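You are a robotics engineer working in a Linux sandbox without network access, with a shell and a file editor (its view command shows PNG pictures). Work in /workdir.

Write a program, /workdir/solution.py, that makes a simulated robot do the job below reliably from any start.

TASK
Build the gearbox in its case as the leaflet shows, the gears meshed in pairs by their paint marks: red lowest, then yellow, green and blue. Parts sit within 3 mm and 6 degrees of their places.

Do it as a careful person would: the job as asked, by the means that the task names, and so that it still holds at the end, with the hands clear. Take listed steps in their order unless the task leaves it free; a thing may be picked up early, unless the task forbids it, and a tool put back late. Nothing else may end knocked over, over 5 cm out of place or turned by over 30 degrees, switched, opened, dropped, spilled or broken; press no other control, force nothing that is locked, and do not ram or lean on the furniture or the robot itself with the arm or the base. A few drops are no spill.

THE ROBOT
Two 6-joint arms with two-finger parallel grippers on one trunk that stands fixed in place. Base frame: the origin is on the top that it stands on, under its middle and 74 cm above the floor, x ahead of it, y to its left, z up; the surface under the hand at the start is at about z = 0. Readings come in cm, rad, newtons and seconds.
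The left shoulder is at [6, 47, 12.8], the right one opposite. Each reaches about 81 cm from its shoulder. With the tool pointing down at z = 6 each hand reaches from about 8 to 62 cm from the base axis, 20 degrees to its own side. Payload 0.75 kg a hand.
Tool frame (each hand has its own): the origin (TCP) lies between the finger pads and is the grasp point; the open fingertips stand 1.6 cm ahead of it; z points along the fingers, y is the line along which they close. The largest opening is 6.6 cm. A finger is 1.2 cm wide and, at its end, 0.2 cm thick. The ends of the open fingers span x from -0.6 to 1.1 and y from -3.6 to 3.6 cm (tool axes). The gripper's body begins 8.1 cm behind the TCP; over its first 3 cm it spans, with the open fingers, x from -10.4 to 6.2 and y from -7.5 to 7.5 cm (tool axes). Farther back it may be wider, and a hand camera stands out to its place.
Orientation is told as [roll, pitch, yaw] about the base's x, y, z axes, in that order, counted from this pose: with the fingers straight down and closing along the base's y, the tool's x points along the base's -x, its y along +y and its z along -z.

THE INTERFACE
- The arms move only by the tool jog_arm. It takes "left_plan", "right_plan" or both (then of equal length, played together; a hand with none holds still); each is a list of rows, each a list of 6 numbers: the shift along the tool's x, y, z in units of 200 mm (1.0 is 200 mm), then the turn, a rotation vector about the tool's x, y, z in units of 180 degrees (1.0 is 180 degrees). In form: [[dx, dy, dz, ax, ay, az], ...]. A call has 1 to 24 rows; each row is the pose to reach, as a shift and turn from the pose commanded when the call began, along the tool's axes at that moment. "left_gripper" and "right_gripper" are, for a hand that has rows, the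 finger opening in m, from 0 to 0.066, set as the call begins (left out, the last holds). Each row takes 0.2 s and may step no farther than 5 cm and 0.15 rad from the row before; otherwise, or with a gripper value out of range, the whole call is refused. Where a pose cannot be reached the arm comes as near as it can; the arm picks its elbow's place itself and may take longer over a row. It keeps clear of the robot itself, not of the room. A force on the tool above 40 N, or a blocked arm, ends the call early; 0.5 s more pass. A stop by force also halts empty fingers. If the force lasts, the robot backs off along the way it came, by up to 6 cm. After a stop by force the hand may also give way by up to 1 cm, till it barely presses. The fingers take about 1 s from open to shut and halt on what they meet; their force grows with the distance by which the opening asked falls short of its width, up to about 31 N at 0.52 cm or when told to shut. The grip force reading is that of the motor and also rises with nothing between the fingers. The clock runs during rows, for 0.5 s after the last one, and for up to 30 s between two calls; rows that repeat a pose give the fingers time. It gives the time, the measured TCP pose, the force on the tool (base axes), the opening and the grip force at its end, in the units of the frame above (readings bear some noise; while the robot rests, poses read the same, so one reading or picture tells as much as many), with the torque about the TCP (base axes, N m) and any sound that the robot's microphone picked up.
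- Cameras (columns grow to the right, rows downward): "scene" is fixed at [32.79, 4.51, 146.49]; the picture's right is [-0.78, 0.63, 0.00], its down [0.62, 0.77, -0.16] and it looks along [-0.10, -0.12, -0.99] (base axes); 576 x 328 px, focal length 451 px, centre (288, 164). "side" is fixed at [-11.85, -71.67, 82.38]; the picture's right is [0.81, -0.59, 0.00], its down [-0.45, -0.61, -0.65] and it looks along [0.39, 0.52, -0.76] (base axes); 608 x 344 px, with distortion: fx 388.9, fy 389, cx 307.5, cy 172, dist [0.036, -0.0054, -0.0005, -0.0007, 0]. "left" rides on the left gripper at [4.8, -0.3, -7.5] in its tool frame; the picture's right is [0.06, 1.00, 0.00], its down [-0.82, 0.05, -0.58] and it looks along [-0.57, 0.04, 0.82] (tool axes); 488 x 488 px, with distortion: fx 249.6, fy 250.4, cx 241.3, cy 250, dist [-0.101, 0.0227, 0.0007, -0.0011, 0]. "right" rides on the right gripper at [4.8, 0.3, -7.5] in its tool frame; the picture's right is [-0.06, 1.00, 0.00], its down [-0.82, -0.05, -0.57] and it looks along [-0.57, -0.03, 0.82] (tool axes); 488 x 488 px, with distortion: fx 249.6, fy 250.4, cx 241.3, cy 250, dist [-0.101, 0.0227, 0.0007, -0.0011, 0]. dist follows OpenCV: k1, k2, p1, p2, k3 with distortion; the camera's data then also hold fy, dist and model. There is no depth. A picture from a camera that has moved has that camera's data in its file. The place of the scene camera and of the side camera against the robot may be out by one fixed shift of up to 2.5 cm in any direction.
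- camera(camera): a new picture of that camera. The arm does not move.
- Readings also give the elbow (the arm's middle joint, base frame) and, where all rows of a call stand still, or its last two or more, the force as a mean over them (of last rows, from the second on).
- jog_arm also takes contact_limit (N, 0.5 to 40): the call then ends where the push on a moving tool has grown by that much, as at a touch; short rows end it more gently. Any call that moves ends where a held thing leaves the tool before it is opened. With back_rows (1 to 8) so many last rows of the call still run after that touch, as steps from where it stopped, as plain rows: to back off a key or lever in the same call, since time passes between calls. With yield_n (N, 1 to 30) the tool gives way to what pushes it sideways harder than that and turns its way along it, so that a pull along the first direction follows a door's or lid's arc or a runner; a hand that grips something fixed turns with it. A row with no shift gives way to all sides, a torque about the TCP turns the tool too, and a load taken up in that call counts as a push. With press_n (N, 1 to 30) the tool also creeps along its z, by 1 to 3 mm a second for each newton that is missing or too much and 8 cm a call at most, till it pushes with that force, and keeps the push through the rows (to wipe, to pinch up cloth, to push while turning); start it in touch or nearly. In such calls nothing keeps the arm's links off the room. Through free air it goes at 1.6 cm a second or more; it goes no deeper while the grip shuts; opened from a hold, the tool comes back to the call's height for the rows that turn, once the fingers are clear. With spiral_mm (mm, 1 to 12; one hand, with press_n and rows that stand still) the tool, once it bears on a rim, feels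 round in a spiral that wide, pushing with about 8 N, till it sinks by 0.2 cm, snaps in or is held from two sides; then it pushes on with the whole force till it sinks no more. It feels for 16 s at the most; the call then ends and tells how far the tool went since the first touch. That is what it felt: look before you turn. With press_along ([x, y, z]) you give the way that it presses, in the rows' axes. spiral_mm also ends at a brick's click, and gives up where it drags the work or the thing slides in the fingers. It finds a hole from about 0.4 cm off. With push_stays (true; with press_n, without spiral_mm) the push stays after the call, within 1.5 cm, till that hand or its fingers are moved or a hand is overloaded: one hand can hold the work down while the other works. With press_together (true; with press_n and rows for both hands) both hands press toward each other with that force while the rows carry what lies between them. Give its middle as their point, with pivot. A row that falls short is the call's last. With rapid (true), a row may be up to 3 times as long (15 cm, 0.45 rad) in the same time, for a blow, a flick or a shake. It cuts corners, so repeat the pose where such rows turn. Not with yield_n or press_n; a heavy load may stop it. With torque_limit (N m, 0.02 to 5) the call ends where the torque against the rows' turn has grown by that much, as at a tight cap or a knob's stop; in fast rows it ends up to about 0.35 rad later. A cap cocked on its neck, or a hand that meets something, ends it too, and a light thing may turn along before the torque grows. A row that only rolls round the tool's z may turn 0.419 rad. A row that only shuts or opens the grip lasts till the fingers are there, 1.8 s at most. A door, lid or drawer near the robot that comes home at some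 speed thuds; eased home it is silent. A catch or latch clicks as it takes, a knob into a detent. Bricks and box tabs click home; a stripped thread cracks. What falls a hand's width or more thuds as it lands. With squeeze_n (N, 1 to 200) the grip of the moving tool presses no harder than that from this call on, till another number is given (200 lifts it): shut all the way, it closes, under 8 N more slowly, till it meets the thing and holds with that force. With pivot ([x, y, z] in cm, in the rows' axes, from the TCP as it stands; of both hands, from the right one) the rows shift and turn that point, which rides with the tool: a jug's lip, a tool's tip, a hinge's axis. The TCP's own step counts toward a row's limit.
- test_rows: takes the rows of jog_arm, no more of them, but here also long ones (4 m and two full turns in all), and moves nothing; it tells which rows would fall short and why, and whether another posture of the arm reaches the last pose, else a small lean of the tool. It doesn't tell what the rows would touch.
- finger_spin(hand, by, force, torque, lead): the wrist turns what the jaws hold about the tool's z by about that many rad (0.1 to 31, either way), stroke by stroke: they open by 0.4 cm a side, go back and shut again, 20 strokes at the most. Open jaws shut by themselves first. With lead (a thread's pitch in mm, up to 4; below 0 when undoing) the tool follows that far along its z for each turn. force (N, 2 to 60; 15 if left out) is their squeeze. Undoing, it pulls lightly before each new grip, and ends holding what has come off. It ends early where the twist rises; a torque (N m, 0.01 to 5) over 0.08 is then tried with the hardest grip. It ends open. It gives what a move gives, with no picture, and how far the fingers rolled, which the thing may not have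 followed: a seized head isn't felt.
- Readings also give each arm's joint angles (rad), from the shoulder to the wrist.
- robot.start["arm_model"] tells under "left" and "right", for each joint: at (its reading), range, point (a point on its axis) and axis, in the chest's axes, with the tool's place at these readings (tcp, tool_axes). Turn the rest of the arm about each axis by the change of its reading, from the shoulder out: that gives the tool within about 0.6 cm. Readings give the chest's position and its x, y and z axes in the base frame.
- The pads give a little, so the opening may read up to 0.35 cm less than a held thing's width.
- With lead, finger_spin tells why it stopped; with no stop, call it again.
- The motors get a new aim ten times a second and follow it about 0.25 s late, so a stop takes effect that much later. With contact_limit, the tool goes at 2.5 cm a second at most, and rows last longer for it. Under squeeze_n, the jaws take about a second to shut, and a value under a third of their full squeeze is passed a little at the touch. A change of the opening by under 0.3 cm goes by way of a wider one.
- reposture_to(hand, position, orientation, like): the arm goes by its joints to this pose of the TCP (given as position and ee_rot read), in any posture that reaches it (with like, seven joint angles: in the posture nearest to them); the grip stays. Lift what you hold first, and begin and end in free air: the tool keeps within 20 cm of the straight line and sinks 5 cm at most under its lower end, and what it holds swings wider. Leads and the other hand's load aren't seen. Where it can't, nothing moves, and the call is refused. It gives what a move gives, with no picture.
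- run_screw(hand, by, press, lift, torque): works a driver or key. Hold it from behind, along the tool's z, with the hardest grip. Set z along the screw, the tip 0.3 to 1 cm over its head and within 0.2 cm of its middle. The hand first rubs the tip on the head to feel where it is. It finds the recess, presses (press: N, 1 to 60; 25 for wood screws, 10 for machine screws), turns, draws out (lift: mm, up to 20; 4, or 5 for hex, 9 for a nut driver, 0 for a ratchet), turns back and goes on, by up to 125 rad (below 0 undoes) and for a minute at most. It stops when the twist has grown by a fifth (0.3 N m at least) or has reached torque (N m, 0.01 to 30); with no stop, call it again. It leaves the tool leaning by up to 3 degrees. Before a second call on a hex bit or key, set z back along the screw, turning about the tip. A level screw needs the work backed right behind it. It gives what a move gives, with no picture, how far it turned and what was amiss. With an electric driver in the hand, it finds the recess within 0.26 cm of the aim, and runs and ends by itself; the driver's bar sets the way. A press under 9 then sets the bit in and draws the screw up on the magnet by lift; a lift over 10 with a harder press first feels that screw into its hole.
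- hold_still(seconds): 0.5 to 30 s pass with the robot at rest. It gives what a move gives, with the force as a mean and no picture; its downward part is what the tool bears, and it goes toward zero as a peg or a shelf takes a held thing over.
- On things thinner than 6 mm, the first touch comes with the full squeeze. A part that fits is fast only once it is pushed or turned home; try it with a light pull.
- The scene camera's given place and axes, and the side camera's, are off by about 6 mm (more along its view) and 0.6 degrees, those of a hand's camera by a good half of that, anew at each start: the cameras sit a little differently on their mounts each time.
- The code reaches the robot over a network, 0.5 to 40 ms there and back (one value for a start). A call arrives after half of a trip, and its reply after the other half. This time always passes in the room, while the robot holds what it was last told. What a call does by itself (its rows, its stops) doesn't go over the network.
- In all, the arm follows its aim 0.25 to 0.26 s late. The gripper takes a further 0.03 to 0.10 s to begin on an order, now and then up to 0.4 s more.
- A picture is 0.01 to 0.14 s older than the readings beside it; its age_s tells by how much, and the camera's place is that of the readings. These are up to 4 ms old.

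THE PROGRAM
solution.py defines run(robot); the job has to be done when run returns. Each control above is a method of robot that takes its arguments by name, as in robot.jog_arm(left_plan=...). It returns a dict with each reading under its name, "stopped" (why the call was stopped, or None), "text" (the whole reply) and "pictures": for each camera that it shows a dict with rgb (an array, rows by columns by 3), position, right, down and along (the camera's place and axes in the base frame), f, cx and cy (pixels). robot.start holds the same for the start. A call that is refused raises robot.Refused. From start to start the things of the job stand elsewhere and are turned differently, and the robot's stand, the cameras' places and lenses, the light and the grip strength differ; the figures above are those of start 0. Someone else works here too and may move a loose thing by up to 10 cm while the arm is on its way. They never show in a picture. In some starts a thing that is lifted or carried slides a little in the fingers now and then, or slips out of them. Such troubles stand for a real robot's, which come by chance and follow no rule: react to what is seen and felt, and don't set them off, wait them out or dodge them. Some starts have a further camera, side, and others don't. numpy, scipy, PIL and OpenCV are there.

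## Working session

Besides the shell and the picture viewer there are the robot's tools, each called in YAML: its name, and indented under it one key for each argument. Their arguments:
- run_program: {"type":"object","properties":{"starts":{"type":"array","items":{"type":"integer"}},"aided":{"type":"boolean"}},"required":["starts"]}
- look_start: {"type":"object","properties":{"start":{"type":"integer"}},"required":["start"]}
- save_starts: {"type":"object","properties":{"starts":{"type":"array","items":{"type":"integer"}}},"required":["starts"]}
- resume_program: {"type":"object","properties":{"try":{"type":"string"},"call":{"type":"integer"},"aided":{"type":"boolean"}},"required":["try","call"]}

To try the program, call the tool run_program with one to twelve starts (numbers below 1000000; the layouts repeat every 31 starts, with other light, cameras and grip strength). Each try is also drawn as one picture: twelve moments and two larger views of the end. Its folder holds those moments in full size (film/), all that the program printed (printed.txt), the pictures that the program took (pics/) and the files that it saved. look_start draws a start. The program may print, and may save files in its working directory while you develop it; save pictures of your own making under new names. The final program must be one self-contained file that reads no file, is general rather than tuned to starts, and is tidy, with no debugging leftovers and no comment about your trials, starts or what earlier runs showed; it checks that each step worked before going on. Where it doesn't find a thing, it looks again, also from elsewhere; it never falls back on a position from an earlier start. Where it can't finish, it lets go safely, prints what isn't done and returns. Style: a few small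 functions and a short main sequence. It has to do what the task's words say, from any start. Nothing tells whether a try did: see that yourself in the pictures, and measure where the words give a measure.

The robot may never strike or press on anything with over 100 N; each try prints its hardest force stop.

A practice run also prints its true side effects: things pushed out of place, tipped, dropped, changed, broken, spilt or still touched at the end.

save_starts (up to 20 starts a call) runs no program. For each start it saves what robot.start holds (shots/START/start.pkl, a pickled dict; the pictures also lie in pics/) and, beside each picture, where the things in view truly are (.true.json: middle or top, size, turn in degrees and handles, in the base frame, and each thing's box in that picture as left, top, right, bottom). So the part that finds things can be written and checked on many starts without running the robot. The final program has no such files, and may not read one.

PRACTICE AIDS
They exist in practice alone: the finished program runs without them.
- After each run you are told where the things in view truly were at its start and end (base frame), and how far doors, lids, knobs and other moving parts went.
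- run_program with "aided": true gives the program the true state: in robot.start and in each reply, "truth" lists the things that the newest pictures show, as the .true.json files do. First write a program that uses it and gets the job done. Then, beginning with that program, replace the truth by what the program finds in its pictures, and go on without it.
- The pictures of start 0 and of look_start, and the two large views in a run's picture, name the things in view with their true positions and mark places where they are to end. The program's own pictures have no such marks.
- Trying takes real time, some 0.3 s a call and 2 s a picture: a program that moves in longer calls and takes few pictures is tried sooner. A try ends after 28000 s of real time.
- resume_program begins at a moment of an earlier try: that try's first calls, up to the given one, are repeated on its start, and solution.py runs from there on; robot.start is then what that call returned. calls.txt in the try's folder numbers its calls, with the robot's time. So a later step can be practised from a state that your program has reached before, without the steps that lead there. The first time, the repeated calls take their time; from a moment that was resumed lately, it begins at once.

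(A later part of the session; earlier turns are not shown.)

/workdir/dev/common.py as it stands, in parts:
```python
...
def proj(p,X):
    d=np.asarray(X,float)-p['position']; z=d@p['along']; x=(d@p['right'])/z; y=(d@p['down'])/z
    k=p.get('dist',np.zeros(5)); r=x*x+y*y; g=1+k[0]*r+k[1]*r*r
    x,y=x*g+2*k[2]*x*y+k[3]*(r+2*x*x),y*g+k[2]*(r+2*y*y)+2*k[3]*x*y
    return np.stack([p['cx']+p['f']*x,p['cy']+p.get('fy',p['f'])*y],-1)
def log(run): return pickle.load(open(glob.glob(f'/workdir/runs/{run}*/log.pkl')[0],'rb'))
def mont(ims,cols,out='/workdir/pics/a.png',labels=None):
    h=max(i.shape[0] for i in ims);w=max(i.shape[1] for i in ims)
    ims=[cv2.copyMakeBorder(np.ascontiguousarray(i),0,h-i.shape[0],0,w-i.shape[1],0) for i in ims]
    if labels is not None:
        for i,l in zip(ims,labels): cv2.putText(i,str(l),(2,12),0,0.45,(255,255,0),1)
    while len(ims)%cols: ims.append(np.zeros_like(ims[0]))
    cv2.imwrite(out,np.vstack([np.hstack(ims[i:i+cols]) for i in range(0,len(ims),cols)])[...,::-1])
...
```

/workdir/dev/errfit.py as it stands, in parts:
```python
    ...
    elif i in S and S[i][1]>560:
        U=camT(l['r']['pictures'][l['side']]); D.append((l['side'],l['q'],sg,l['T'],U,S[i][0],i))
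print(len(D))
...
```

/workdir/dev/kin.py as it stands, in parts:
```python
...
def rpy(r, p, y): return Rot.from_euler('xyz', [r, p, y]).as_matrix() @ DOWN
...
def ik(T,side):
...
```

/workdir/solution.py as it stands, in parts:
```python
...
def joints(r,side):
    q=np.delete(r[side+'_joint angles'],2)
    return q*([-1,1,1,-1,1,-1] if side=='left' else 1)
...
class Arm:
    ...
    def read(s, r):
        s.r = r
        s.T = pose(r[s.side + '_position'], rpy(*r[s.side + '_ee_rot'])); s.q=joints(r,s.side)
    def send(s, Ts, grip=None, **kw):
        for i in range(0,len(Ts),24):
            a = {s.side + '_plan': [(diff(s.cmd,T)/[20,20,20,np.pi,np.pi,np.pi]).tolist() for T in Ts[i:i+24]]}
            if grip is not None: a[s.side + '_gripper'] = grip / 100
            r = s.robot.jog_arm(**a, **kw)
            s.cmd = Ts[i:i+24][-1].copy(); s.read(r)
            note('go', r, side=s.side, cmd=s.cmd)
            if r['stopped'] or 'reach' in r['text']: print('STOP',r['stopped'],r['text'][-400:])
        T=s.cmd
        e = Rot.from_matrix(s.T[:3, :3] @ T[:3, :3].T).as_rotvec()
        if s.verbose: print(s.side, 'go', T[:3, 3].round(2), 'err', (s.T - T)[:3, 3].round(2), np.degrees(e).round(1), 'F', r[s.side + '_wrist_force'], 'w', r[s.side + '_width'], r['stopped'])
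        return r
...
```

View /workdir/pics/a.png

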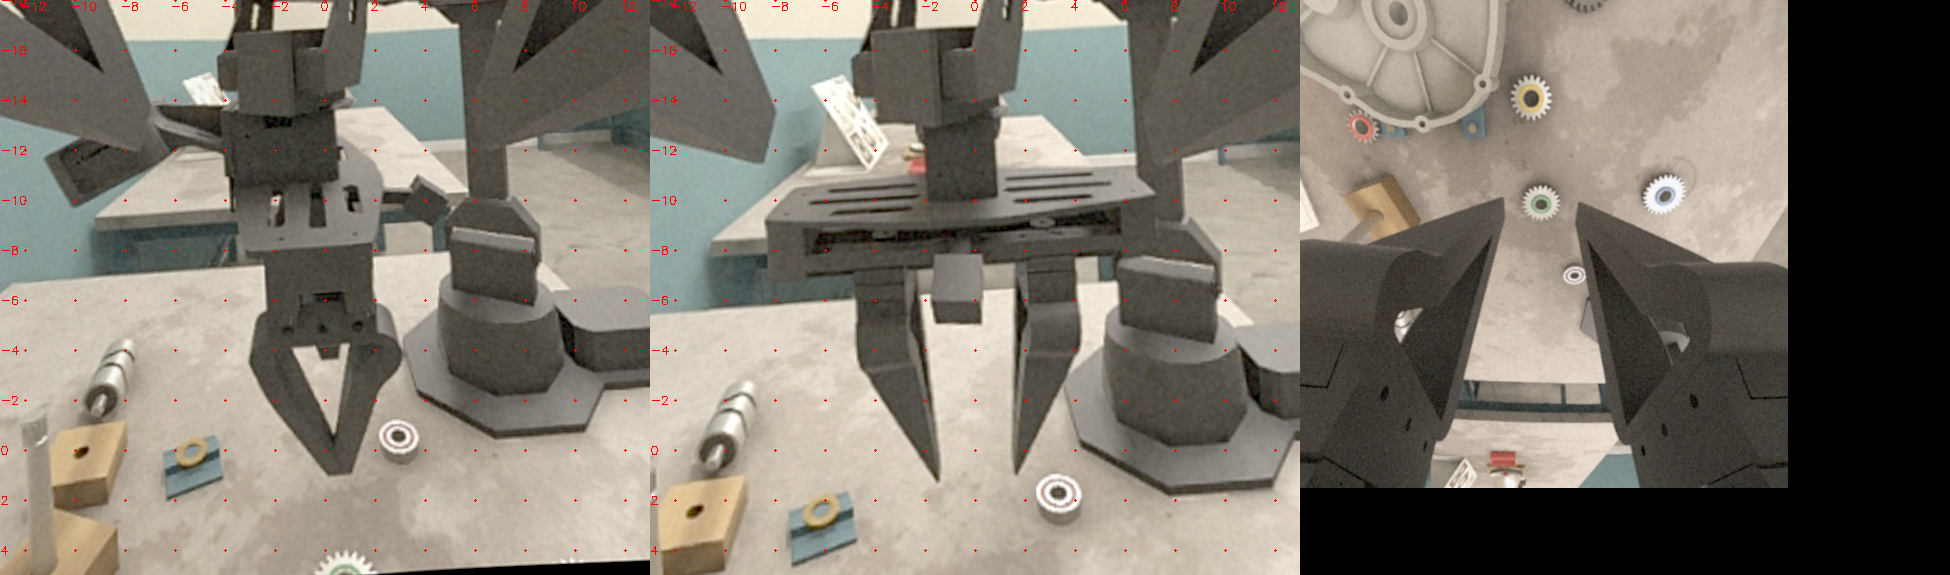

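```bash
mkdir -p /workdir/dev/src; cd /workdir/dev/src; cat > 10_geometry.py <<'E'
"""Builds the gearbox in its case with two arms and their hand cameras.

Lengths are in cm and angles in rad; poses are 4 x 4 matrices in the base frame.
"""
import itertools
from dataclasses import dataclass

import cv2
import numpy as np
from scipy.optimize import least_squares
from scipy.spatial.transform import Rotation


class Trouble(Exception):
    """A step did not work."""


# ---------------------------------------------------------------- geometry

X, Y, Z = np.eye(3)
inv, norm = np.linalg.inv, np.linalg.norm


def turn(axis, angle):
    """Turn about x, y or z (0, 1, 2); an array of angles gives an array of poses."""
    i, j = (axis + 1) % 3, (axis + 2) % 3
    pose = np.tile(np.eye(4), np.shape(angle) + (1, 1))
    pose[..., i, i] = pose[..., j, j] = np.cos(angle)
    pose[..., j, i], pose[..., i, j] = np.sin(angle), -np.sin(angle)
    return pose


def shift(by):
    pose = np.tile(np.eye(4), np.shape(by)[:-1] + (1, 1))
    pose[..., :3, 3] = by
    return pose


def flat(x, y, yaw=0.0, z=0.0):
    return shift([x, y, z]) @ turn(2, yaw)


def twist(vector):
    """The pose of a shift and a rotation vector."""
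    pose = shift(vector[:3])
    pose[:3, :3] = Rotation.from_rotvec(vector[3:]).as_matrix()
    return pose


def between(a, b):
    """The shift and rotation vector that lead from pose a to pose b, in a's axes."""
    step = inv(a) @ b
    return np.concatenate([step[..., :3, 3], Rotation.from_matrix(step[..., :3, :3]).as_rotvec()], -1)


def apply(pose, points):
    return np.asarray(points) @ pose[:3, :3].T + pose[:3, 3]


def heading(vector):
    return np.arctan2(vector[1], vector[0])


def wrap(angle, period=2 * np.pi):
    return (angle + period / 2) % period - period / 2


def spokes(count):
    angles = np.arange(count) * 2 * np.pi / count
    return np.c_[np.cos(angles), np.sin(angles), np.zeros(count)]


def circle(centre, radius, count, facing=1):
    """An outline: rows of a point and the normal there, facing outward (1) or inward (-1)."""
    return np.c_[centre + radius * spokes(count), facing * spokes(count)]


def placed(pose, outline):
    return np.c_[apply(pose, outline[:, :3]), outline[:, 3:] @ pose[:3, :3].T]


def robust_fit(misfit, guess, scale):
    return least_squares(misfit, guess, loss="cauchy", f_scale=scale, x_scale="jac", max_nfev=12).x


E
cat > 20_arm.py <<'E'
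# ---------------------------------------------------------------- arms

UPPER_ARM, FOREARM, HAND, ELBOW_CRANK = 30.585, 30.0, 19.97, 0.19596
JOINT_LOW = np.array([-3.0, -1.6, 0.55, -2.9, 0.25, -2.9])
JOINT_HIGH = np.array([3.0, 1.15, 2.95, 2.9, 2.12, 2.9])
JOINT_PLAY = np.array([0.0025, 0.009, 0.005, 0.003, 0.002, 0.003])
JOINT_STEP = np.array([0.0005, 0.001, 0.001, 0.0007, 0.0007, 0.002])
ROW_UNITS = np.repeat([20.0, np.pi], 3)


class Arm:
    """One arm. Joints and poses are the true ones: the readings plus calibrated offsets."""

    def __init__(self, robot, side):
        self.robot, self.side = robot, side
        model, chest = robot.start["arm_model"][side], np.array(robot.start["chest position"])
        self.shoulder = chest + model["point"][1]
        self.signs = np.where([1, 0, 0, 1, 0, 1], np.sign(model["axis"][0][2]), 1)
        tool = shift(chest + model["tcp"])
        tool[:3, :3] = np.transpose(model["tool_axes"])
        self.mount = twist(between(tool, camera_pose(robot.start["pictures"][side])))
        self.offsets, self.mount_error, self.sag = np.zeros((3, 6))
        self.read(robot.start)
        self.aim = self.motors

    def forward(self, q):
        q = np.moveaxis(q, -1, 0)
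        return (shift(self.shoulder) @ turn(2, q[0]) @ turn(1, q[1] + ELBOW_CRANK) @ shift(UPPER_ARM * Z)
                @ turn(1, q[2] - ELBOW_CRANK) @ shift(FOREARM * Z)
                @ turn(2, q[3]) @ turn(1, q[4]) @ turn(2, q[5]) @ shift(HAND * Z))

    def inverse(self, pose):
        x, y, z = np.moveaxis(pose[..., :3, 3] - HAND * pose[..., :3, 2] - self.shoulder, -1, 0)
        cosine = (x * x + y * y + z * z - UPPER_ARM ** 2 - FOREARM ** 2) / (2 * UPPER_ARM * FOREARM)
        bend, waist = np.arccos(np.clip(cosine, -1, 1)), np.arctan2(y, x)
        upper = np.arctan2(np.hypot(x, y), z) - np.arctan2(FOREARM * np.sin(bend), UPPER_ARM + FOREARM * np.cos(bend))
        wrist = turn(1, -upper - bend) @ turn(2, -waist) @ pose
        return np.stack([waist, upper - ELBOW_CRANK, bend + ELBOW_CRANK, np.arctan2(wrist[..., 1, 2], wrist[..., 0, 2]),
                         np.arccos(np.clip(wrist[..., 2, 2], -1, 1)), np.arctan2(wrist[..., 2, 1], -wrist[..., 2, 0])], -1)

    def slack(self, pose):
        """How far the tightest joint is from its end at these poses; negative out of reach."""
        q = self.inverse(pose)
        return np.minimum(q - JOINT_LOW, JOINT_HIGH - q).min(-1)

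    def rates(self, q, point):
        """How a point that rides with the tool moves with each joint."""
        moved = self.forward(np.vstack([q, q + 1e-5 * np.eye(6)])) @ np.r_[point, 1]
        return (moved[1:] - moved[0])[:, :3].T / 1e-5

    def read(self, reply):
        """Takes in a reply; the tool's position is told more finely than the joints and refines them."""
        q = np.delete(reply[self.side + "_joint angles"], 2) * self.signs
        rest = reply[self.side + "_position"] - self.forward(q)[:3, 3]
        self.motors = q + np.linalg.pinv(self.rates(q, np.zeros(3))) @ rest
        self.width = reply[self.side + "_width"]
        self.force = np.array(reply[self.side + "_wrist_force"])

    @property
    def joints(self):
        return self.motors + self.offsets

    @property
    def pose(self):
        return self.forward(self.joints)

    def send(self, aims, **options):
        """Plays joint aims as rows; returns why the arm stopped early, or None."""
        for first in range(0, len(aims), 24):
            batch = np.array(aims[first:first + 24])
            rows = between(self.forward(self.aim), self.forward(batch)) / ROW_UNITS
            reply = self.robot.jog_arm(**{self.side + "_plan": rows.tolist()}, **options)
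            self.read(reply)
            stopped = reply["stopped"] or ("out of reach" if "out of reach" in reply["text"] else None)
            self.aim = self.motors if stopped else batch[-1]
            if stopped:
                return stopped
        return None

    def follow(self, path, rest=0, **options):
        """Follows a joint path, aiming ahead of each joint by its sag and its friction."""
        here, aim, way, aims = self.joints, self.aim, np.zeros(6), []
        for q in path:
            moves = np.abs(q - here) > JOINT_STEP
            way, here = np.where(moves, np.sign(q - here), way), np.where(moves, q, here)
            aim = np.where(moves, q - self.offsets + self.sag + way * JOINT_PLAY, aim)
            aims.append(aim)
        stopped = self.send(aims + aims[-1:] * rest, **options)
        if not stopped:
            sag = np.clip(aim - self.motors - way * JOINT_PLAY, -0.06, 0.06)
            self.sag = np.where(way != 0, sag, self.sag)
        return stopped

    def line(self, goal, step=2.0, **options):
        start = self.pose
        way = between(start, goal)
        count = int(max(norm(way[:3]) / step, norm(way[3:]) / 0.08)) + 1
        return self.follow([self.inverse(start @ twist(way * (k + 1) / count)) for k in range(count)], **options)

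    def settle(self, goal, point, within):
        """Brings a point of the tool to its place at the goal; the wrist makes the last, finest steps."""
        for _ in range(10):
            miss = apply(goal, point) - apply(self.pose, point)
            if np.abs(miss).max() > 0.12 or norm(between(self.pose, goal)[3:]) > 0.02:
                path = [self.inverse(goal)]
            elif norm(miss[:2]) > within:
                wrist = np.linalg.lstsq(self.rates(self.joints, point)[:2, 3:5], miss[:2], rcond=0.1)[0]
                path = [self.joints + np.r_[0, 0, 0, wrist, 0]]
            else:
                return
            self.follow(path)

    def grip(self, width, rows=4, **options):
        self.send([self.aim] * rows, **{self.side + "_gripper": float(np.clip(width / 100, 0, 0.066))}, **options)

    def look(self):
        return View(self, self.robot.camera(camera=self.side)["pictures"][self.side])


E
cat > 30_view.py <<'E'
# ---------------------------------------------------------------- pictures

FINGER_HULL = np.array([[0.95, -0.15, 1.8], [-0.45, -0.15, 1.8], [0.95, 0.5, 1.8], [3.1, 0.2, -3.2],
                        [3.1, 3.2, -3.2], [-3.1, 0.2, -3.2], [-3.1, 0.2, -7.0], [-3.1, 3.2, -7.0]])


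def camera_pose(picture):
    pose = shift(picture["position"])
    pose[:3, :3] = Rotation.from_matrix(np.c_[picture["right"], picture["down"], picture["along"]]).as_matrix()
    return pose


class View:
    """A hand camera's picture. What the fingers hide, or the frame cuts off, reads as NaN."""

    def __init__(self, arm, picture):
        self.arm = arm
        self.motors = arm.inverse(camera_pose(picture) @ inv(arm.mount))
        self.focal = np.array([picture["f"], picture.get("fy", picture["f"])])
        self.centre = np.array([picture["cx"], picture["cy"]])
        self.lens = picture.get("dist", np.zeros(5))
        self.rgb = picture["rgb"].astype(np.float32)
        self.locate()
        for side in (1, -1):
            corners = self.project(apply(self.tool, (FINGER_HULL + arm.width / 2 * Y) * [1, side, 1]))
            cv2.fillConvexPoly(self.rgb, cv2.convexHull(corners.astype(np.int32)), (np.nan,) * 3)

    def locate(self):
        """Works out where the camera stood from the arm's present calibration."""
        self.tool = self.arm.forward(self.motors + self.arm.offsets)
        self.pose = self.tool @ self.arm.mount @ twist(self.arm.mount_error)

    def project(self, points):
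        x, y, depth = np.moveaxis((points - self.pose[:3, 3]) @ self.pose[:3, :3], -1, 0)
        depth = np.maximum(depth, 0.5 * np.hypot(x, y) + 1e-6)
        x, y = x / depth, y / depth
        k1, k2, p1, p2, k3 = self.lens
        r = x * x + y * y
        gain = 1 + r * (k1 + r * (k2 + r * k3)) + 2 * (p1 * y + p2 * x)
        return np.stack([x * gain + p2 * r, y * gain + p1 * r], -1) * self.focal + self.centre

    def colours(self, pixels):
        return cv2.remap(self.rgb, pixels.astype(np.float32), None, cv2.INTER_LINEAR, borderValue=(np.nan,) * 3)

    def from_above(self, centre, half, cell):
        """The level plane through centre as a square picture, and the place of each of its cells."""
        steps = np.arange(-half, half, cell)
        places = centre + steps[:, None, None] * X + steps[None, :, None] * Y
        return self.colours(self.project(places)), places

    def edges(self, outline, reach, tint):
        """For each point of an outline, where the tint rises most steeply along its normal.

        Returns the pixels, the normals in the picture and the steepness (0 where nothing is seen).
        """
        points, normals = outline[:, :3], outline[:, 3:]
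        at = self.project(points)
        across = (self.project(points + 0.01 * np.cross(normals, Z)) - at)[:, ::-1] * [1, -1]
        across /= norm(across, axis=1, keepdims=True) + 1e-12
        across *= np.sign(np.sum(across * (self.project(points + 0.01 * normals) - at), 1, keepdims=True))
        steps = np.arange(-reach - 1.25, reach + 1.3, 0.25)
        profile = self.colours(at[:, None] + steps[:, None] * across[:, None]) @ tint
        rise = profile[:, 8:] - profile[:, :-8]
        rise[np.isnan(rise).any(1)] = 0
        best = rise[:, 1:-1].argmax(1) + 1
        before, peak, after = (rise[np.arange(len(at)), best + k] for k in (-1, 0, 1))
        offset = steps[best + 4] + np.clip((before - after) / np.minimum(before + after - 2 * peak, -1e-6), -1, 1) / 8
        return at + offset[:, None] * across, across, np.where(peak >= np.maximum(before, after), peak, 0)


class Match:
    """The edges of a picture that lie near a thing's outline."""

    def __init__(self, view, pose, outline, reach, tint, least):
        pixels, across, steepness = view.edges(placed(pose, outline), reach, tint)
        found = steepness > least
        self.view, self.points, self.pixels, self.across = view, outline[found, :3], pixels[found], across[found]

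    def misfit(self, pose):
        return np.sum((self.view.project(apply(pose, self.points)) - self.pixels) * self.across, 1)


def blur(image, sigma):
    return cv2.GaussianBlur(image, (2 * int(2 * sigma) + 1,) * 2, sigma)


def around(image, radius, count):
    """The image as read at points on a circle round each cell."""
    return np.array([np.roll(image, tuple(np.rint(-radius * spoke[:2]).astype(int)), (0, 1)) for spoke in spokes(count)])


def peaks(score, least, apart, most):
    """The cells of the highest local maxima, best first."""
    score = np.nan_to_num(score, nan=-1e9).astype(np.float32)
    rows, columns = np.nonzero((score > least) & (score == cv2.dilate(score, np.ones((2 * apart + 1,) * 2))))
    order = np.argsort(-score[rows, columns])[:most]
    return rows[order], columns[order]


E
cat > 40_case.py <<'E'
# ---------------------------------------------------------------- the case, and calibration on it

GREY = np.full(3, 1 / 3, np.float32)
RIM_TOP, BOSS_TOP, POCKET_FLOOR = 5.8, 4.67, 4.1
INPUT_AXIS, OUTPUT_AXIS, DRUM_AXIS = (0.0, 2.2), (0.0, -2.2), (5.6, 0.8)
BOLT_HOLES = np.array([[-7.149, -6.592], [-8.002, 0.273], [-6.770, 7.050], [-1.052, 10.281], [5.212, 7.870],
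                       [10.244, 3.452], [9.489, -3.294], [4.579, -8.179], [-1.819, -10.245]])
RIM_OUTLINE = np.vstack([circle([x, y, RIM_TOP], radius, 16, facing) for x, y in BOLT_HOLES
                         for radius, facing in ((0.297, 1), (0.728, -1))])
BOSS_OUTLINE = np.vstack([circle([*axis, BOSS_TOP], radius, 32, facing) for axis, radii in (
    (INPUT_AXIS, (1.776, 2.464)), (OUTPUT_AXIS, (2.024, 2.712)), (DRUM_AXIS, (0.602, 1.602)))
    for radius, facing in zip(radii, (1, -1))])
CALIBRATION_SPREAD = np.array([0.02, 0.01, 0.015, 0.08, 0.03, 0.08, 0.3, 0.3, 0.3, 0.008, 0.008, 0.008])


def dark_holes(view, centre, half):
    """The places of small dark holes at the height of the case's rim."""
    image, places = view.from_above(np.r_[centre[:2], RIM_TOP], half, 0.08)
    grey = blur(image @ GREY, 1.2)
    collar = around(grey, 0.5 / 0.08, 8).min(0)
    return places[peaks((collar - grey) / (collar + 10), 0.1, 10, 50)]


def match_bolt_holes(holes, near=None):
    """Lays the pattern of bolt holes over seen holes; returns the case's pose and the matched pairs."""
    seen, model = holes[:, 0] + 1j * holes[:, 1], BOLT_HOLES @ [1, 1j]
    a, b, i, j = np.ix_(*map(range, (len(seen), len(seen), 9, 9)))
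    spin = (seen[a] - seen[b]) / (model[i] - model[j] + 1e-9)
    origin = seen[a] - spin * model[i]
    likely = (np.abs(np.abs(spin) - 1) < 0.09) & (i < j)
    if near is not None:
        likely &= (np.abs(origin - near[:2, 3] @ [1, 1j]) < 5) & (np.abs(spin - near[:2, 0] @ [1, 1j]) < 0.35)
    if not likely.any():
        return None, [], []
    spin, origin = spin[likely], origin[likely]
    gaps = np.abs((origin[:, None] + spin[:, None] * model)[..., None] - seen)
    best = np.clip(1 - gaps.min(2) ** 2 / 0.5, 0, 1).sum(1).argmax()
    pairs = np.flatnonzero(gaps[best].min(1) < 0.7)
    pose = flat(origin[best].real, origin[best].imag, np.angle(spin[best]))
    return pose, np.c_[BOLT_HOLES[pairs], np.full(len(pairs), RIM_TOP)], holes[gaps[best].argmin(1)[pairs]]


@dataclass
class Sighting:
    """Points of a thing and the pixels at which a picture shows them."""
    view: View
    points: np.ndarray
    pixels: np.ndarray

    def misfit(self, pose):
        return (self.view.project(apply(pose, self.points)) - self.pixels).ravel()


def adjust(arms, things, scale):
    """Fits the arms' joint offsets and camera mounts to (pose, matches) of level things; returns their poses."""
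    views = {match.view for _, matches in things for match in matches}
    count = 12 * len(arms)

    def adopt(values):
        for arm, own in zip(arms, values[:count].reshape(-1, 2, 6)):
            arm.offsets, arm.mount_error = own
        for view in views:
            view.locate()
        return [pose @ flat(*move) for (pose, _), move in zip(things, values[count:].reshape(-1, 3))]

    def misfit(values):
        errors = [match.misfit(pose) for pose, (_, matches) in zip(adopt(values), things) for match in matches]
        return np.concatenate(errors + [0.4 * values[:count] / np.tile(CALIBRATION_SPREAD, len(arms)), 0.01 * values[count:]])

    guess = np.concatenate([np.r_[arm.offsets, arm.mount_error] for arm in arms] + [np.zeros(3 * len(things))])
    return adopt(robust_fit(misfit, guess, scale))


E
cd ..; cat > wrap.py <<'E'


class Logged:
    def __init__(s, robot):
        s.robot, s.start, s.Refused, s.log, s.n = robot, robot.start, robot.Refused, [dict(call='start', r=robot.start)], 0
    def __getattr__(s, name):
        def call(**kw):
            r = getattr(s.robot, name)(**kw); s.n += 1
            s.log.append(dict(call=name, kw=kw, r=r)); s.last = r
            return r
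        return call
    def tag(s, **kw): s.log[-1].update(kw)
    def truth(s, name):
        for l in s.log[::-1]:
            for t in l['r'].get('truth', []):
                if t['name'] == name: return t
_run = run
def run(robot):
    import pickle
    global ROBOT
    np.set_printoptions(precision=2, suppress=True, linewidth=200)
    ROBOT = Logged(robot)
    try: _run(ROBOT)
    finally: pickle.dump(ROBOT.log, open('log.pkl', 'wb'))
E
cat > build.sh <<'E'
#!/bin/bash
# build.sh [experiment.py]: library (+ experiment) + logging wrapper -> solution.py; library alone -> dev/sol.py
cd /workdir/dev; cat src/*.py > sol.py; cat sol.py $@ wrap.py > ../solution.py; python3 -c "import ast;ast.parse(open('/workdir/solution.py').read())"
E
chmod +x build.sh
cat > x_survey.py <<'E'
def hand(place, yaw, lean):
    return shift(place) @ turn(2, yaw) @ turn(1, np.pi - lean)
def swing(arm, goal, **kw):
    a, b = arm.joints, arm.inverse(goal)
    for n in range(1, 200):
        path = a + (b - a) * np.linspace(0, 1, n + 1)[:, None]; T = arm.forward(path); d = between(T[:-1], T[1:])
        if norm(d[:, :3], axis=1).max() < 3.5 and norm(d[:, 3:], axis=1).max() < 0.11: break
    s = arm.follow(path[1:], **kw)
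    if s: print('STOP', s)
def post(arm, az, r, z, lean=0.0):
    az = -az * np.sign(arm.shoulder[1])
    return hand([arm.shoulder[0] + r * np.cos(az), arm.shoulder[1] + r * np.sin(az), z], az, lean)
def run(robot):
    arms = [Arm(robot, s) for s in ('left', 'right')]
    for arm in arms: swing(arm, post(arm, 0.3, 28, 28))
    for arm in arms:
        for az, r, z, lean in [(a, 24, 28, 0) for a in (1.55, 1.0, 0.4, -0.2, -0.8)] + [(a, 46, 25, 0.1) for a in (-0.2, 0.15, 0.5, 0.85, 1.2)]:
            swing(arm, post(arm, az, r, z, lean), rest=2); arm.look(); robot.tag(tag='survey')
        swing(arm, post(arm, 0.3, 28, 28)); swing(arm, post(arm, -0.8, 28, 28))
    robot.camera(camera='scene')
E
./build.sh x_survey.py; python3 - <<'E'
from common import *; import sol
class R: start=start(0)
for s in ('left','right'):
    a=sol.Arm(R,s); print(a.pose, a.inverse(a.pose)-a.joints, sol.between(np.eye(4),a.mount))
ims=[]
for s in range(8):
  R.start=start(s)
  for side in ('left','right'):
    a=sol.Arm(R,side); v=sol.View(a,R.start['pictures'][side]); h=sol.dark_holes(v,v.tool[:3,3],28); pose,m,w=sol.match_bolt_holes(h)
    print(s,side,len(h),len(m),None if pose is None else (pose[:2,3],round(sol.heading(pose[:,0]),2)))
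    ims.append(np.nan_to_num(v.rgb,nan=255).astype(np.uint8)[::2,::2])
mont(ims[:8],8)
E
```

```text
[[-1.     0.01  -0.01  28.74 ]
 [ 0.01   1.     0.021  1.46 ]
 [ 0.011  0.021 -1.    22.99 ]
 [ 0.     0.     0.     1.   ]] [ 0.  0. -0. -0.  0.  0.] [ 4.813 -0.331 -7.46  -0.491 -0.461  1.46 ]
[[ -1.     -0.004  -0.012  35.89 ]
 [ -0.004   1.     -0.01  -28.92 ]
 [  0.012  -0.01   -1.     23.26 ]
 [  0.      0.      0.      1.   ]] [ 0. -0. -0.  0.  0.  0.] [ 4.804  0.305 -7.412 -0.47  -0.497  1.575]
0 left 50 7 (array([32.609, -9.673]), np.float64(-0.05))
0 right 42 4 (array([ 30.986, -25.207]), np.float64(-2.0))
1 left 44 6 (array([35.884,  3.213]), np.float64(0.02))
1 right 50 5 (array([42.971,  0.624]), np.float64(-2.23))
2 left 43 4 (array([24.616, 30.772]), np.float64(-0.53))
2 right 50 7 (array([32.353,  5.369]), np.float64(0.02))
3 left 50 7 (array([40.053, 10.856]), np.float64(0.02))
3 right 29 4 (array([ 25.844, -15.096]), np.float64(2.28))
4 left 49 5 (array([33.632, 13.149]), np.float64(2.08))
4 right 50 5 (array([ 40.549, -13.622]), np.float64(-1.19))
5 left 50 5 (array([36.419, 17.924]), np.float64(-1.89))
5 right 50 4 (array([37.141,  5.412]), np.float64(-0.05))
6 left 50 7 (array([37.12 ,  4.856]), np.float64(0.02))
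6 right 50 5 (array([40.003, -2.752]), np.float64(1.52))
7 left 50 7 (array([37.035,  5.415]), np.float64(0.08))
7 right 50 5 (array([ 28.258, -14.23 ]), np.float64(-2.66))
```

View /workdir/pics/a.png

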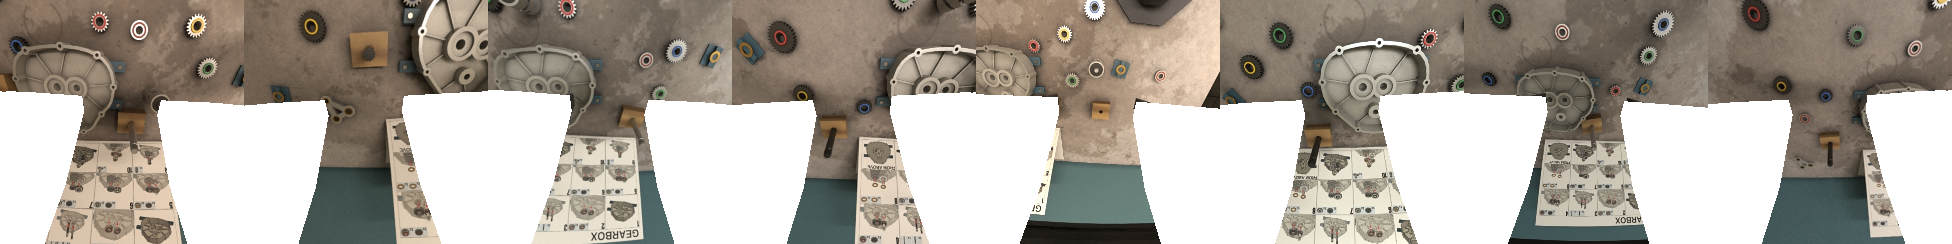

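```bash
cd /workdir/dev; python3 - <<'E' 2>/dev/null
from sfm import *
C=pickle.load(open('cal_005.pkl','rb'))
P=[p for p in C.values() if p['tag']=='case']
a=np.arange(24)*np.pi/12; r=np.arange(6.5,12,0.03)
Xw=np.stack([27.122+np.cos(a)[:,None]*r,0.287+np.sin(a)[:,None]*r,5.825+0*a[:,None]*r],-1)
A=np.array([cv2.remap(p['rgb'].mean(2).astype(np.float32),proj(p,Xw).astype(np.float32),None,1) for p in P]); A[A<42]=np.nan; m=np.nanmean(A,0)
d=cv2.blur(m,(15,1))-cv2.blur(m,(45,1)); print((r[d.argmax(1)]*1.0055).round(1).tolist())
E
python3 - <<'E'
import re
s=open('src/30_view.py').read()
s=s.replace('''    """A hand camera's picture. What the fingers hide, or the frame cuts off, reads as NaN."""

    def __init__(self, arm, picture):
        self.arm = arm
        self.motors = arm.inverse(camera_pose(picture) @ inv(arm.mount))
''','''    """A picture and its camera. What the fingers hide, or the frame cuts off, reads as NaN."""

    def __init__(self, picture, arm=None):
        self.arm, self.pose = arm, camera_pose(picture)
''').replace('''        self.locate()
        for side in (1, -1):
            corners = self.project(apply(self.tool, (FINGER_HULL + arm.width / 2 * Y) * [1, side, 1]))
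            cv2.fillConvexPoly(self.rgb, cv2.convexHull(corners.astype(np.int32)), (np.nan,) * 3)
''','''        if arm:
            self.motors = arm.inverse(self.pose @ inv(arm.mount))
            self.locate()
            for side in (1, -1):
                corners = self.project(apply(self.tool, (FINGER_HULL + arm.width / 2 * Y) * [1, side, 1]))
                cv2.fillConvexPoly(self.rgb, cv2.convexHull(corners.astype(np.int32)), (np.nan,) * 3)
''')
s+='''def polygon(corners, z, spacing):
    """The outline of a level polygon whose corners run anticlockwise."""
    corners = np.c_[corners, np.full(len(corners), z)]
    rows = []
    for a, b in zip(corners, np.roll(corners, -1, 0)):
        count = int(norm(b - a) / spacing) + 1
        rows += [np.r_[a + (b - a) * (k + 0.5) / count, np.cross(b - a, Z) / norm(b - a)] for k in range(count)]
    return np.array(rows)


def search_outline(view, outline, centre, half, cell, yaws):
    """The level pose at which the picture's edges best run along an outline, and how well (up to 1)."""
    image, places = view.from_above(np.r_[centre[:2], outline[0, 2]], half, cell)
    along_x, along_y = np.gradient(blur(np.log(image + 15), 0.8), axis=(0, 1))
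    field = np.nan_to_num(((along_x + 1j * along_y) ** 2).mean(2))
    field /= np.abs(field) + 0.025 ** 2
    size = int(norm(outline[:, :2], axis=1).max() / cell) + 1
    best = (-1, None)
    for yaw in yaws:
        turned = placed(turn(2, yaw), outline)
        kernel = np.zeros((2 * size + 1,) * 2, complex)
        np.add.at(kernel, tuple(np.rint(turned[:, :2].T / cell).astype(int) + size), (turned[:, 3:5] @ [1, 1j]) ** 2)
        score = sum(cv2.filter2D(part(field).copy(), -1, part(kernel) / len(outline), borderType=cv2.BORDER_CONSTANT)
                    for part in (np.real, np.imag))
        if score.max() > best[0]:
            best = score.max(), flat(*places.reshape(-1, 3)[score.argmax(), :2], yaw)
    return best


'''
open('src/30_view.py','w').write(s)
s=open('src/20_arm.py').read()
s=s.replace('View(self, self.robot.camera(camera=self.side)["pictures"][self.side])','View(self.robot.camera(camera=self.side)["pictures"][self.side], self)')
open('src/20_arm.py','w').write(s)
E
```

```text
[10.5, 10.8, 10.6, 9.7, 9.5, 10.1, 10.3, 10.5, 10.4, 9.3, 8.8, 8.2, 7.5, 8.2, 8.8, 9.3, 10.6, 10.5, 10.2, 9.9, 9.9, 9.2, 9.5, 10.2]
```

```bash
cd /workdir/dev; python3 - <<'E'
s=open('src/40_case.py').read()
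s=s.replace('''BOLT_HOLES = np.array([[-7.149, -6.592], [-8.002, 0.273], [-6.770, 7.050], [-1.052, 10.281], [5.212, 7.870],
                       [10.244, 3.452], [9.489, -3.294], [4.579, -8.179], [-1.819, -10.245]])
''','''RIM = np.array([[-7.149, -6.592], [-7.8, -3.25], [-8.002, 0.273], [-7.75, 3.7], [-6.770, 7.050], [-4.7, 9.4],
                [-1.052, 10.281], [2.55, 9.8], [5.212, 7.870], [8.6, 5.95], [10.244, 3.452], [10.5, 0.2],
                [9.489, -3.294], [7.0, -5.8], [4.579, -8.179], [1.65, -9.8], [-1.819, -10.245], [-5.3, -9.15]])
BOLT_HOLES = RIM[::2]
''')
open('src/40_case.py','w').write(s)
E
./build.sh x_survey.py; python3 - <<'E'
from common import *; from sol import *; import time
for s in range(40):
    v=View(start(s)['pictures']['scene']); t=time.time()
    sc,p=search_outline(v,polygon(RIM,RIM_TOP,0.3),[35,0],36,0.3,np.arange(-np.pi,np.pi,0.06))
    print(s,round(sc,2),p[:2,3],round(heading(p[:,0]),2),end=' | ')
print(time.time()-t)
E
```

```text
0 0.72 [33.8 -9.9] 0.04 | 1 0.76 [35.3  6. ] -0.02 | 2 0.56 [32.   6.6] 0.04 | 3 0.74 [43.7  8.4] 0.04 | 4 0.72 [29.9 -3.9] -0.02 | 5 0.67 [37.1  7.8] -0.08 | 6 0.6 [36.5  4.8] 0.04 | 7 0.63 [37.4  3.3] 0.1 | 8 0.56 [40.7  1.5] -0.08 | 9 0.67 [32.  -4.8] -0.08 | 10 0.63 [35.6 -0.9] -0.02 | 11 0.62 [31.1  1.8] -0.02 | 12 0.76 [36.8  4.8] 0.04 | 13 0.62 [33.5  0.6] -0.02 | 14 0.61 [ 38.3 -10.2] -0.14 | 15 0.45 [38.   9.6] -2.06 | 16 0.75 [44.  -1.2] -0.02 | 17 0.76 [27.8  3.3] 2.32 | 18 0.64 [35.6 -4.8] -0.08 | 19 0.56 [28.4 -0.6] -0.02 | 20 0.61 [43.1  1.5] -0.02 | 21 0.75 [26.9  1.8] -0.02 | 22 0.61 [41.9 -2.1] -0.02 | 23 0.58 [43.1 -0.6] 0.22 | 24 0.78 [41.9  1.2] 0.04 | 25 0.68 [44.3 -0.6] -0.08 | 26 0.82 [42.8  0.3] 0.04 | 27 0.77 [ 32.3 -13.8] 0.04 | 28 0.72 [ 31.7 -15.3] 0.04 | 29 0.63 [ 37.7 -11.4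] -0.02 | 30 0.61 [26.3 -0.3] 0.1 | 31 0.79 [ 30.5 -10.2] 0.04 | 32 0.47 [38.  6.] -2.24 | 33 0.63 [31.7  5.4] -0.02 | 34 0.5 [42.5 11.1] -0.02 | 35 0.56 [33.5 -6.3] 0.04 | 36 0.58 [36.2  2.7] 0.04 | 37 0.58 [36.2  1.5] 0.28 | 38 0.79 [34.1  4.5] -0.02 | 39 0.81 [42.8  0.6] 0.04 | 0.7048726081848145
```

```bash
cd /workdir/dev; cat > src/60_plan.py <<'E'
# ---------------------------------------------------------------- planning

YAWS = np.radians(np.arange(-180, 180, 10))
LEANS = np.arange(-5, 6) * 0.15
NOTHING = np.zeros((0, 3))


def hand(yaw, lean):
    """The tool pointing down, turned by yaw and leaning toward its own camera's side."""
    return turn(2, yaw) @ turn(1, np.pi + lean)


def post(arm, inward, radius, height, roll=0.0):
    """A pose round the arm's own shoulder, inward being the bearing toward the other arm."""
    bearing = -inward * np.sign(arm.shoulder[1])
    return flat(*arm.shoulder[:2], bearing) @ shift([radius, 0, height]) @ hand(roll, 0.0)


def hand_points(width):
    """Points over the outside of the hand at this opening, in the tool's frame."""
    points = []
    for back in (0, 0.6, 1.4, 2.4, 3.6, 5.0, 7.0):
        half, thick = min(0.5 + 0.5 * back, 3.0), min(0.2 + 0.56 * back, 3.0)
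        points += [(max(0.25 - 0.05 * back, 0) + x * half, side * (width / 2 + y * thick), 1.6 - back)
                   for x in (-1, 0, 1) for y in (0.1, 1) for side in (1, -1)]
    for xs, ys, zs in (((-3.4, -1.4, 0.6, 2.6), np.linspace(-7.7, 7.7, 9), [-8.0]), ((3.9, 6.3), (-1.3, 1.3), [-6.9]),
                       ((-10.6, -8.3, -6), (-2.3, 0, 2.3), [-9.4]), ((-3.6, 0, 3.6), (-3, 0, 3), (-14, -18, -23))):
        points += itertools.product(xs, ys, zs)
    return np.array(points)


def column(place, radius, top, hollow=-np.inf):
    """An obstacle: an upright cylinder, or a tube."""
    return [place[0], place[1], hollow, radius, top]


def gaps(poses, points, obstacles):
    """For each pose, how far the nearest of the tool's points is from each obstacle and from the table."""
    x, y, z = np.moveaxis(poses[..., :3, :3] @ points.T + poses[..., :3, 3:], -2, 0).astype(np.float32)
    result = [z.min(-1)]
    for ox, oy, hollow, radius, top in np.float32(obstacles):
        away = np.sqrt((x - ox) ** 2 + (y - oy) ** 2)
        result.append(np.maximum(np.maximum(hollow - away, away - radius), z - top).min(-1))
    return np.stack(result, -1)


def pose_costs(arm, poses, points, obstacles, least=0.0, rise=0.0):
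    """How cramped each pose is; infinite where the hand collides, or cannot reach it and rise from it."""
    slack = np.minimum(arm.slack(poses), arm.slack(shift(rise * Z) @ poses))
    cost = np.full(slack.shape, np.inf)
    room = gaps(poses[slack > 0], points, obstacles) - least
    cost[slack > 0] = np.where(room.min(-1) > 0, np.exp(-2 * np.abs(room[:, 1:])).sum(-1), np.inf)
    return cost + 0.5 * np.exp(-8 * np.abs(slack))


def cheapest(cost):
    return np.unravel_index(np.argmin(cost), cost.shape)


def joint_path(arm, stations, step):
    """Rows along straight joint moves through the stations."""
    path = []
    for a, b in zip(stations, stations[1:]):
        poses = arm.forward(np.linspace(a, b, 11))
        moves = between(poses[:-1], poses[1:])
        count = int(10 * max(norm(moves[:, :3], axis=1).max() / step, norm(moves[:, 3:], axis=1).max() / 0.11)) + 1
        path += list(np.linspace(a, b, count + 1)[1:]) + [b]
    return np.array(path)


def raised(arm, pose, by):
    """The joints for a pose that much higher, drawn in toward the shoulder as far as the reach demands."""
    inward = (arm.shoulder - pose[:3, 3]) * [1, 1, 0]
    poses = shift(by * Z + np.linspace(0, 0.4, 21)[:, None] * inward) @ pose
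    slack = arm.slack(poses)
    return arm.inverse(poses[np.argmax(np.minimum(slack, -0.04))])


def travel(arm, goal, obstacles, load=NOTHING):
    """Goes to the goal by the lowest way that keeps clear of the obstacles."""
    points = np.vstack([hand_points(arm.width), load])
    ends = np.array([arm.pose, goal])
    needed = np.minimum(gaps(ends, points, obstacles).min(0) - 0.15, 1.5)
    best = (-np.inf, None)
    for up, down in sorted(itertools.product((0, 3, 6, 10, 15, 21), repeat=2), key=sum):
        stations = [arm.joints] + [raised(arm, end, by) for end, by in zip(ends, (up, down)) if by] + [arm.inverse(goal)]
        path = joint_path(arm, stations, 2.5 if len(load) else 3.3)
        spare = np.min(gaps(arm.forward(np.vstack([path, (path[1:] + path[:-1]) / 2])), points, obstacles) - needed)
        best = max(best, (spare, path), key=lambda option: option[0])
        if spare >= 0:
            break
    if best[0] < -0.7:
        raise Trouble("there is no clear way for the arm")
    stopped = arm.follow(best[1])
    if stopped:
        raise Trouble(f"the arm was stopped on its way ({stopped})")


def viewpoint(arm, target, distance, obstacles, yaw=None, spread=0.0):
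    """A clear pose from which the hand's camera looks down on the target, about that far off and at that yaw."""
    yaw = heading(target - arm.shoulder) if yaw is None else yaw
    yaws, leans, rays, extras = np.meshgrid(yaw + np.arange(-5, 6) * 0.3, np.arange(-3, 4) * 0.2,
                                            (0.15, 0.3, 0.5), (0, 3, 7, 12, 20), indexing="ij")
    sight = np.stack([-np.sin(rays), 0 * rays, np.cos(rays)], -1)
    poses = shift(target) @ hand(yaws, leans) @ shift(-arm.mount[:3, 3] - (distance + extras)[..., None] * sight)
    cost = 2 * (rays - leans) ** 2 + 0.7 * np.abs(yaws - yaw) + 0.08 * extras + spread * rays + 0.7 * np.abs(leans)
    cost[arm.slack(poses) < 0.02] = np.inf
    for batch in np.array_split(np.argsort(cost, axis=None), 20):
        options = poses.reshape(-1, 4, 4)[batch]
        total = cost.flat[batch] + pose_costs(arm, options, hand_points(6.6), obstacles, least=1.5)
        if np.isfinite(total.min()):
            return options[total.argmin()]
    raise Trouble("there is no place to look from")


E
cat > x_survey.py <<'E'
def fixtures(arms):
    return [column([0, 0], 6, 100)] + [column(arm.shoulder, r, top) for arm in arms for r, top in ((11.5, 1.5), (8.5, 19))]

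def park(arm, obstacles):
    travel(arm, post(arm, 0.1, 26, 24), obstacles)

def case_matches(views, case, reach):
    return [Match(view, case, np.vstack([RIM_OUTLINE, BOSS_OUTLINE]), reach, GREY, 8) for view in views]

def calibrate(robot, arms, obstacles):
    scene = View(robot.camera(camera="scene")["pictures"]["scene"])
    rough = search_outline(scene, polygon(RIM, RIM_TOP, 0.3), [35, 0], 40, 0.3, np.arange(-np.pi, np.pi, 0.08))[1]
    case, sightings = None, []
    for arm in sorted(arms, key=lambda arm: norm(arm.shoulder - rough[:3, 3])):
        for roll, distance in ((0, 27), (0.9, 20), (1.8, 24), (2.7, 19), (0.2, 17), (-0.9, 24), (-1.8, 19), (-2.7, 22)):
            middle = apply(rough if case is None else case, [1, 0, RIM_TOP])
            travel(arm, viewpoint(arm, middle, distance, obstacles, heading(middle - arm.shoulder) + roll, spread=2), obstacles)
            view = arm.look(); robot.tag(tag='case')
            pose, points, holes = match_bolt_holes(dark_holes(view, middle, 18), case)
            print(arm.side, roll, arm.joints, len(points))
            if len(points) >= (7 if case is None else 5):
                sightings.append(Sighting(view, points, view.project(holes)))
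                case, = adjust(arms, [(pose if case is None else case, sightings)], 5)
        park(arm, obstacles)
    for reach in (3, 1.5):
        matches = case_matches([s.view for s in sightings], case, reach)
        case, = adjust(arms, [(case, matches)], 0.4)
        print(case[:2, 3], heading(case[:, 0]), [round(float(np.median(np.abs(m.misfit(case)))), 2) for m in matches])
    for arm in arms: print(np.degrees(arm.offsets), arm.mount_error[:3], np.degrees(arm.mount_error[3:]))
    return case, matches

def run(robot):
    arms = [Arm(robot, s) for s in ('left', 'right')]
    obstacles = fixtures(arms) + [column([0, 0], 200, 14.5)]
    for arm in arms: park(arm, obstacles)
    case, matches = calibrate(robot, arms, obstacles)
    for arm in arms:
        for p in [(-0.4, 26, 28, 0), (0.3, 24, 28, 0.8), (0.9, 24, 28, -0.8), (1.5, 24, 28, 0), (1.25, 44, 25, 0), (0.85, 47, 25, 0), (0.45, 47, 25, 0), (0.05, 47, 25, 0)]:
            travel(arm, post(arm, *p), obstacles); arm.look(); robot.tag(tag='survey')
        park(arm, obstacles)
E
./build.sh x_survey.py; cat > fake.py <<'E'
"""Dry run: an ideal arm that replays a start's pictures, to catch code errors before a try."""
from common import *; import kin
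from scipy.spatial.transform import Rotation as Rot
class Fake:
    class Refused(Exception): pass
    def __init__(s,n):
        s.start=start(n); s.start['truth']=list(truth(n).values()); s.r=dict(s.start); s.t=0
        s.T={k:kin.pose(s.r[k+'_position'],kin.rpy(*s.r[k+'_ee_rot'])) for k in ('left','right')}
    def jog_arm(s,**kw):
        for k in s.T:
            if k+'_plan' in kw:
                rows=np.array(kw[k+'_plan'])*[20,20,20,np.pi,np.pi,np.pi]; Ts=[np.eye(4)]+[kin.pose(r[:3],Rot.from_rotvec(r[3:]).as_matrix()) for r in rows]
                for a,b in zip(Ts,Ts[1:]):
                    D=np.linalg.inv(a)@b
                    if np.linalg.norm(D[:3,3])>5 or Rot.from_matrix(D[:3,:3]).magnitude()>0.15: raise s.Refused('long row')
                T=s.T[k]=s.T[k]@Ts[-1]; q=kin.ik(T,k); s.t+=0.5+0.2*len(rows)
                s.r[k+'_position']=T[:3,3]; s.r[k+'_joint angles']=np.insert(q*([-1,1,1,-1,1,-1] if k=='left' else 1),2,0)
                if k+'_gripper' in kw: s.r[k+'_width']=kw[k+'_gripper']*100
        s.r['clock']=s.t
        return dict(s.r,pictures={})
    def camera(s,camera): return dict(pictures={camera:s.start['pictures'][camera]})
E
cd /tmp; time PYTHONPATH=/workdir:/workdir/dev python3 -c "
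import fake,solution; r=fake.Fake(6); solution.run(r); print(r.t)" | tail -8
```

```text
Traceback (most recent call last):
  File "<string>", line 2, in <module>
    import fake,solution; r=fake.Fake(6); solution.run(r); print(r.t)
    ^^^^^^^^^^^^^^^^^^^^
  File "/workdir/dev/fake.py", line 2, in <module>
    from common import *; import kin
    ^^^^^^^^^^^^^^^^^^^^
  File "/workdir/dev/common.py", line 9, in <module>
    import cv2
ModuleNotFoundError: No module named 'cv2'

real	0m0.136s
user	0m0.209s
sys	0m0.012s
```

```bash
mkdir -p /tmp/w; cd /tmp/w; time PYTHONPATH=$PYTHONPATH:/workdir:/workdir/dev python3 -c "
import fake,solution; r=fake.Fake(6); solution.run(r); print(r.t)" 2>&1| tail -28
```

```text
left 0 [-0.93  0.38  1.01 -0.    1.56  0.01] 7
left 0.9 [-1.    0.49  0.93  0.17  1.61 -0.98] 7
left 1.8 [-0.74  0.6   0.74 -0.21  1.78 -1.68] 7
left 2.7 [-0.91  0.57  0.8   0.01  1.76 -2.69] 7
left 0.2 [-0.93  0.39  1.07  0.04  1.48 -0.21] 7
left -0.9 [-0.81  0.53  0.87 -0.17  1.65  0.98] 7
left -1.8 [-1.07  0.61  0.79  0.21  1.72  1.67] 7
left -2.7 [-0.92  0.59  0.77 -0.01  1.77  2.68] 7
right 0 [ 1.02  0.43  1.01  0.    1.31 -0.01] 3
right 0.9 [ 0.87  0.63  0.76  0.27  1.45 -0.73] 3
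right 1.8 [ 1.23  0.59  0.81 -0.33  1.49 -2.21] 3
right 2.7 [ 1.15  0.47  1.11 -0.22  1.23 -2.53] 3
right 0.2 [ 0.96  0.5   0.98  0.1   1.29 -0.26] 3
right -0.9 [ 1.16  0.59  0.8  -0.27  1.45  0.73] 3
right -1.8 [0.82 0.57 0.92 0.33 1.4  2.2 ] 3
right -2.7 [0.9  0.45 1.13 0.22 1.22 2.53] 3
[37.18  5.34] 0.022919121494339344 [0.19, 0.19, 0.19, 0.19, 0.19, 0.19, 0.19, 0.19]
[37.2   5.33] 0.0227648032840212 [0.2, 0.2, 0.2, 0.2, 0.2, 0.2, 0.2, 0.2]
[-0.   -0.04 -0.03  0.51  0.48  0.02] [ 0.    0.02 -0.03] [0.01 0.02 0.02]
[ 0. -0.  0. -0.  0. -0.] [ 0.  0. -0.] [-0. -0.  0.]
110.20000000000003
real	0m2.687s
user	0m3.180s
sys	0m0.124s
```

```bash
cd /workdir/dev; python3 - <<'E'
s=open('wrap.py').read()
s=s.replace('''    try: _run(ROBOT)
''','''    import contextlib
    try:
        with open('out.txt', 'w') as f, contextlib.redirect_stdout(f): _run(ROBOT)
''')
open('wrap.py','w').write(s)
s=open('x_survey.py').read()
s+='''    for arm in arms:
        for p in [(0.8, 52, 19, 0.3), (0.5, 30, 19, 0)]:
            goal = post(arm, *p); travel(arm, shift(2 * Z) @ goal, obstacles); arm.line(goal); n = robot.n
            e0 = (arm.pose - goal)[:3, 3]
            arm.settle(goal, [0, 0, 1.5], 0.03); e1 = apply(arm.pose, [0, 0, 1.5]) - apply(goal, [0, 0, 1.5]); n = robot.n - n
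            g = shift(-0.5 * Z) @ arm.pose; arm.line(g, step=0.2); e2 = (arm.pose - g)[:3, 3]
            g = shift(-2 * Z) @ arm.pose; arm.line(g, step=0.4); e3 = (arm.pose - g)[:3, 3]
            print('settle', arm.side, n, e0, e1, e2, e3, arm.sag * 1000)
        park(arm, obstacles)
'''
open('x_survey.py','w').write(s)
E
./build.sh x_survey.py
```

```text
(no output)
```

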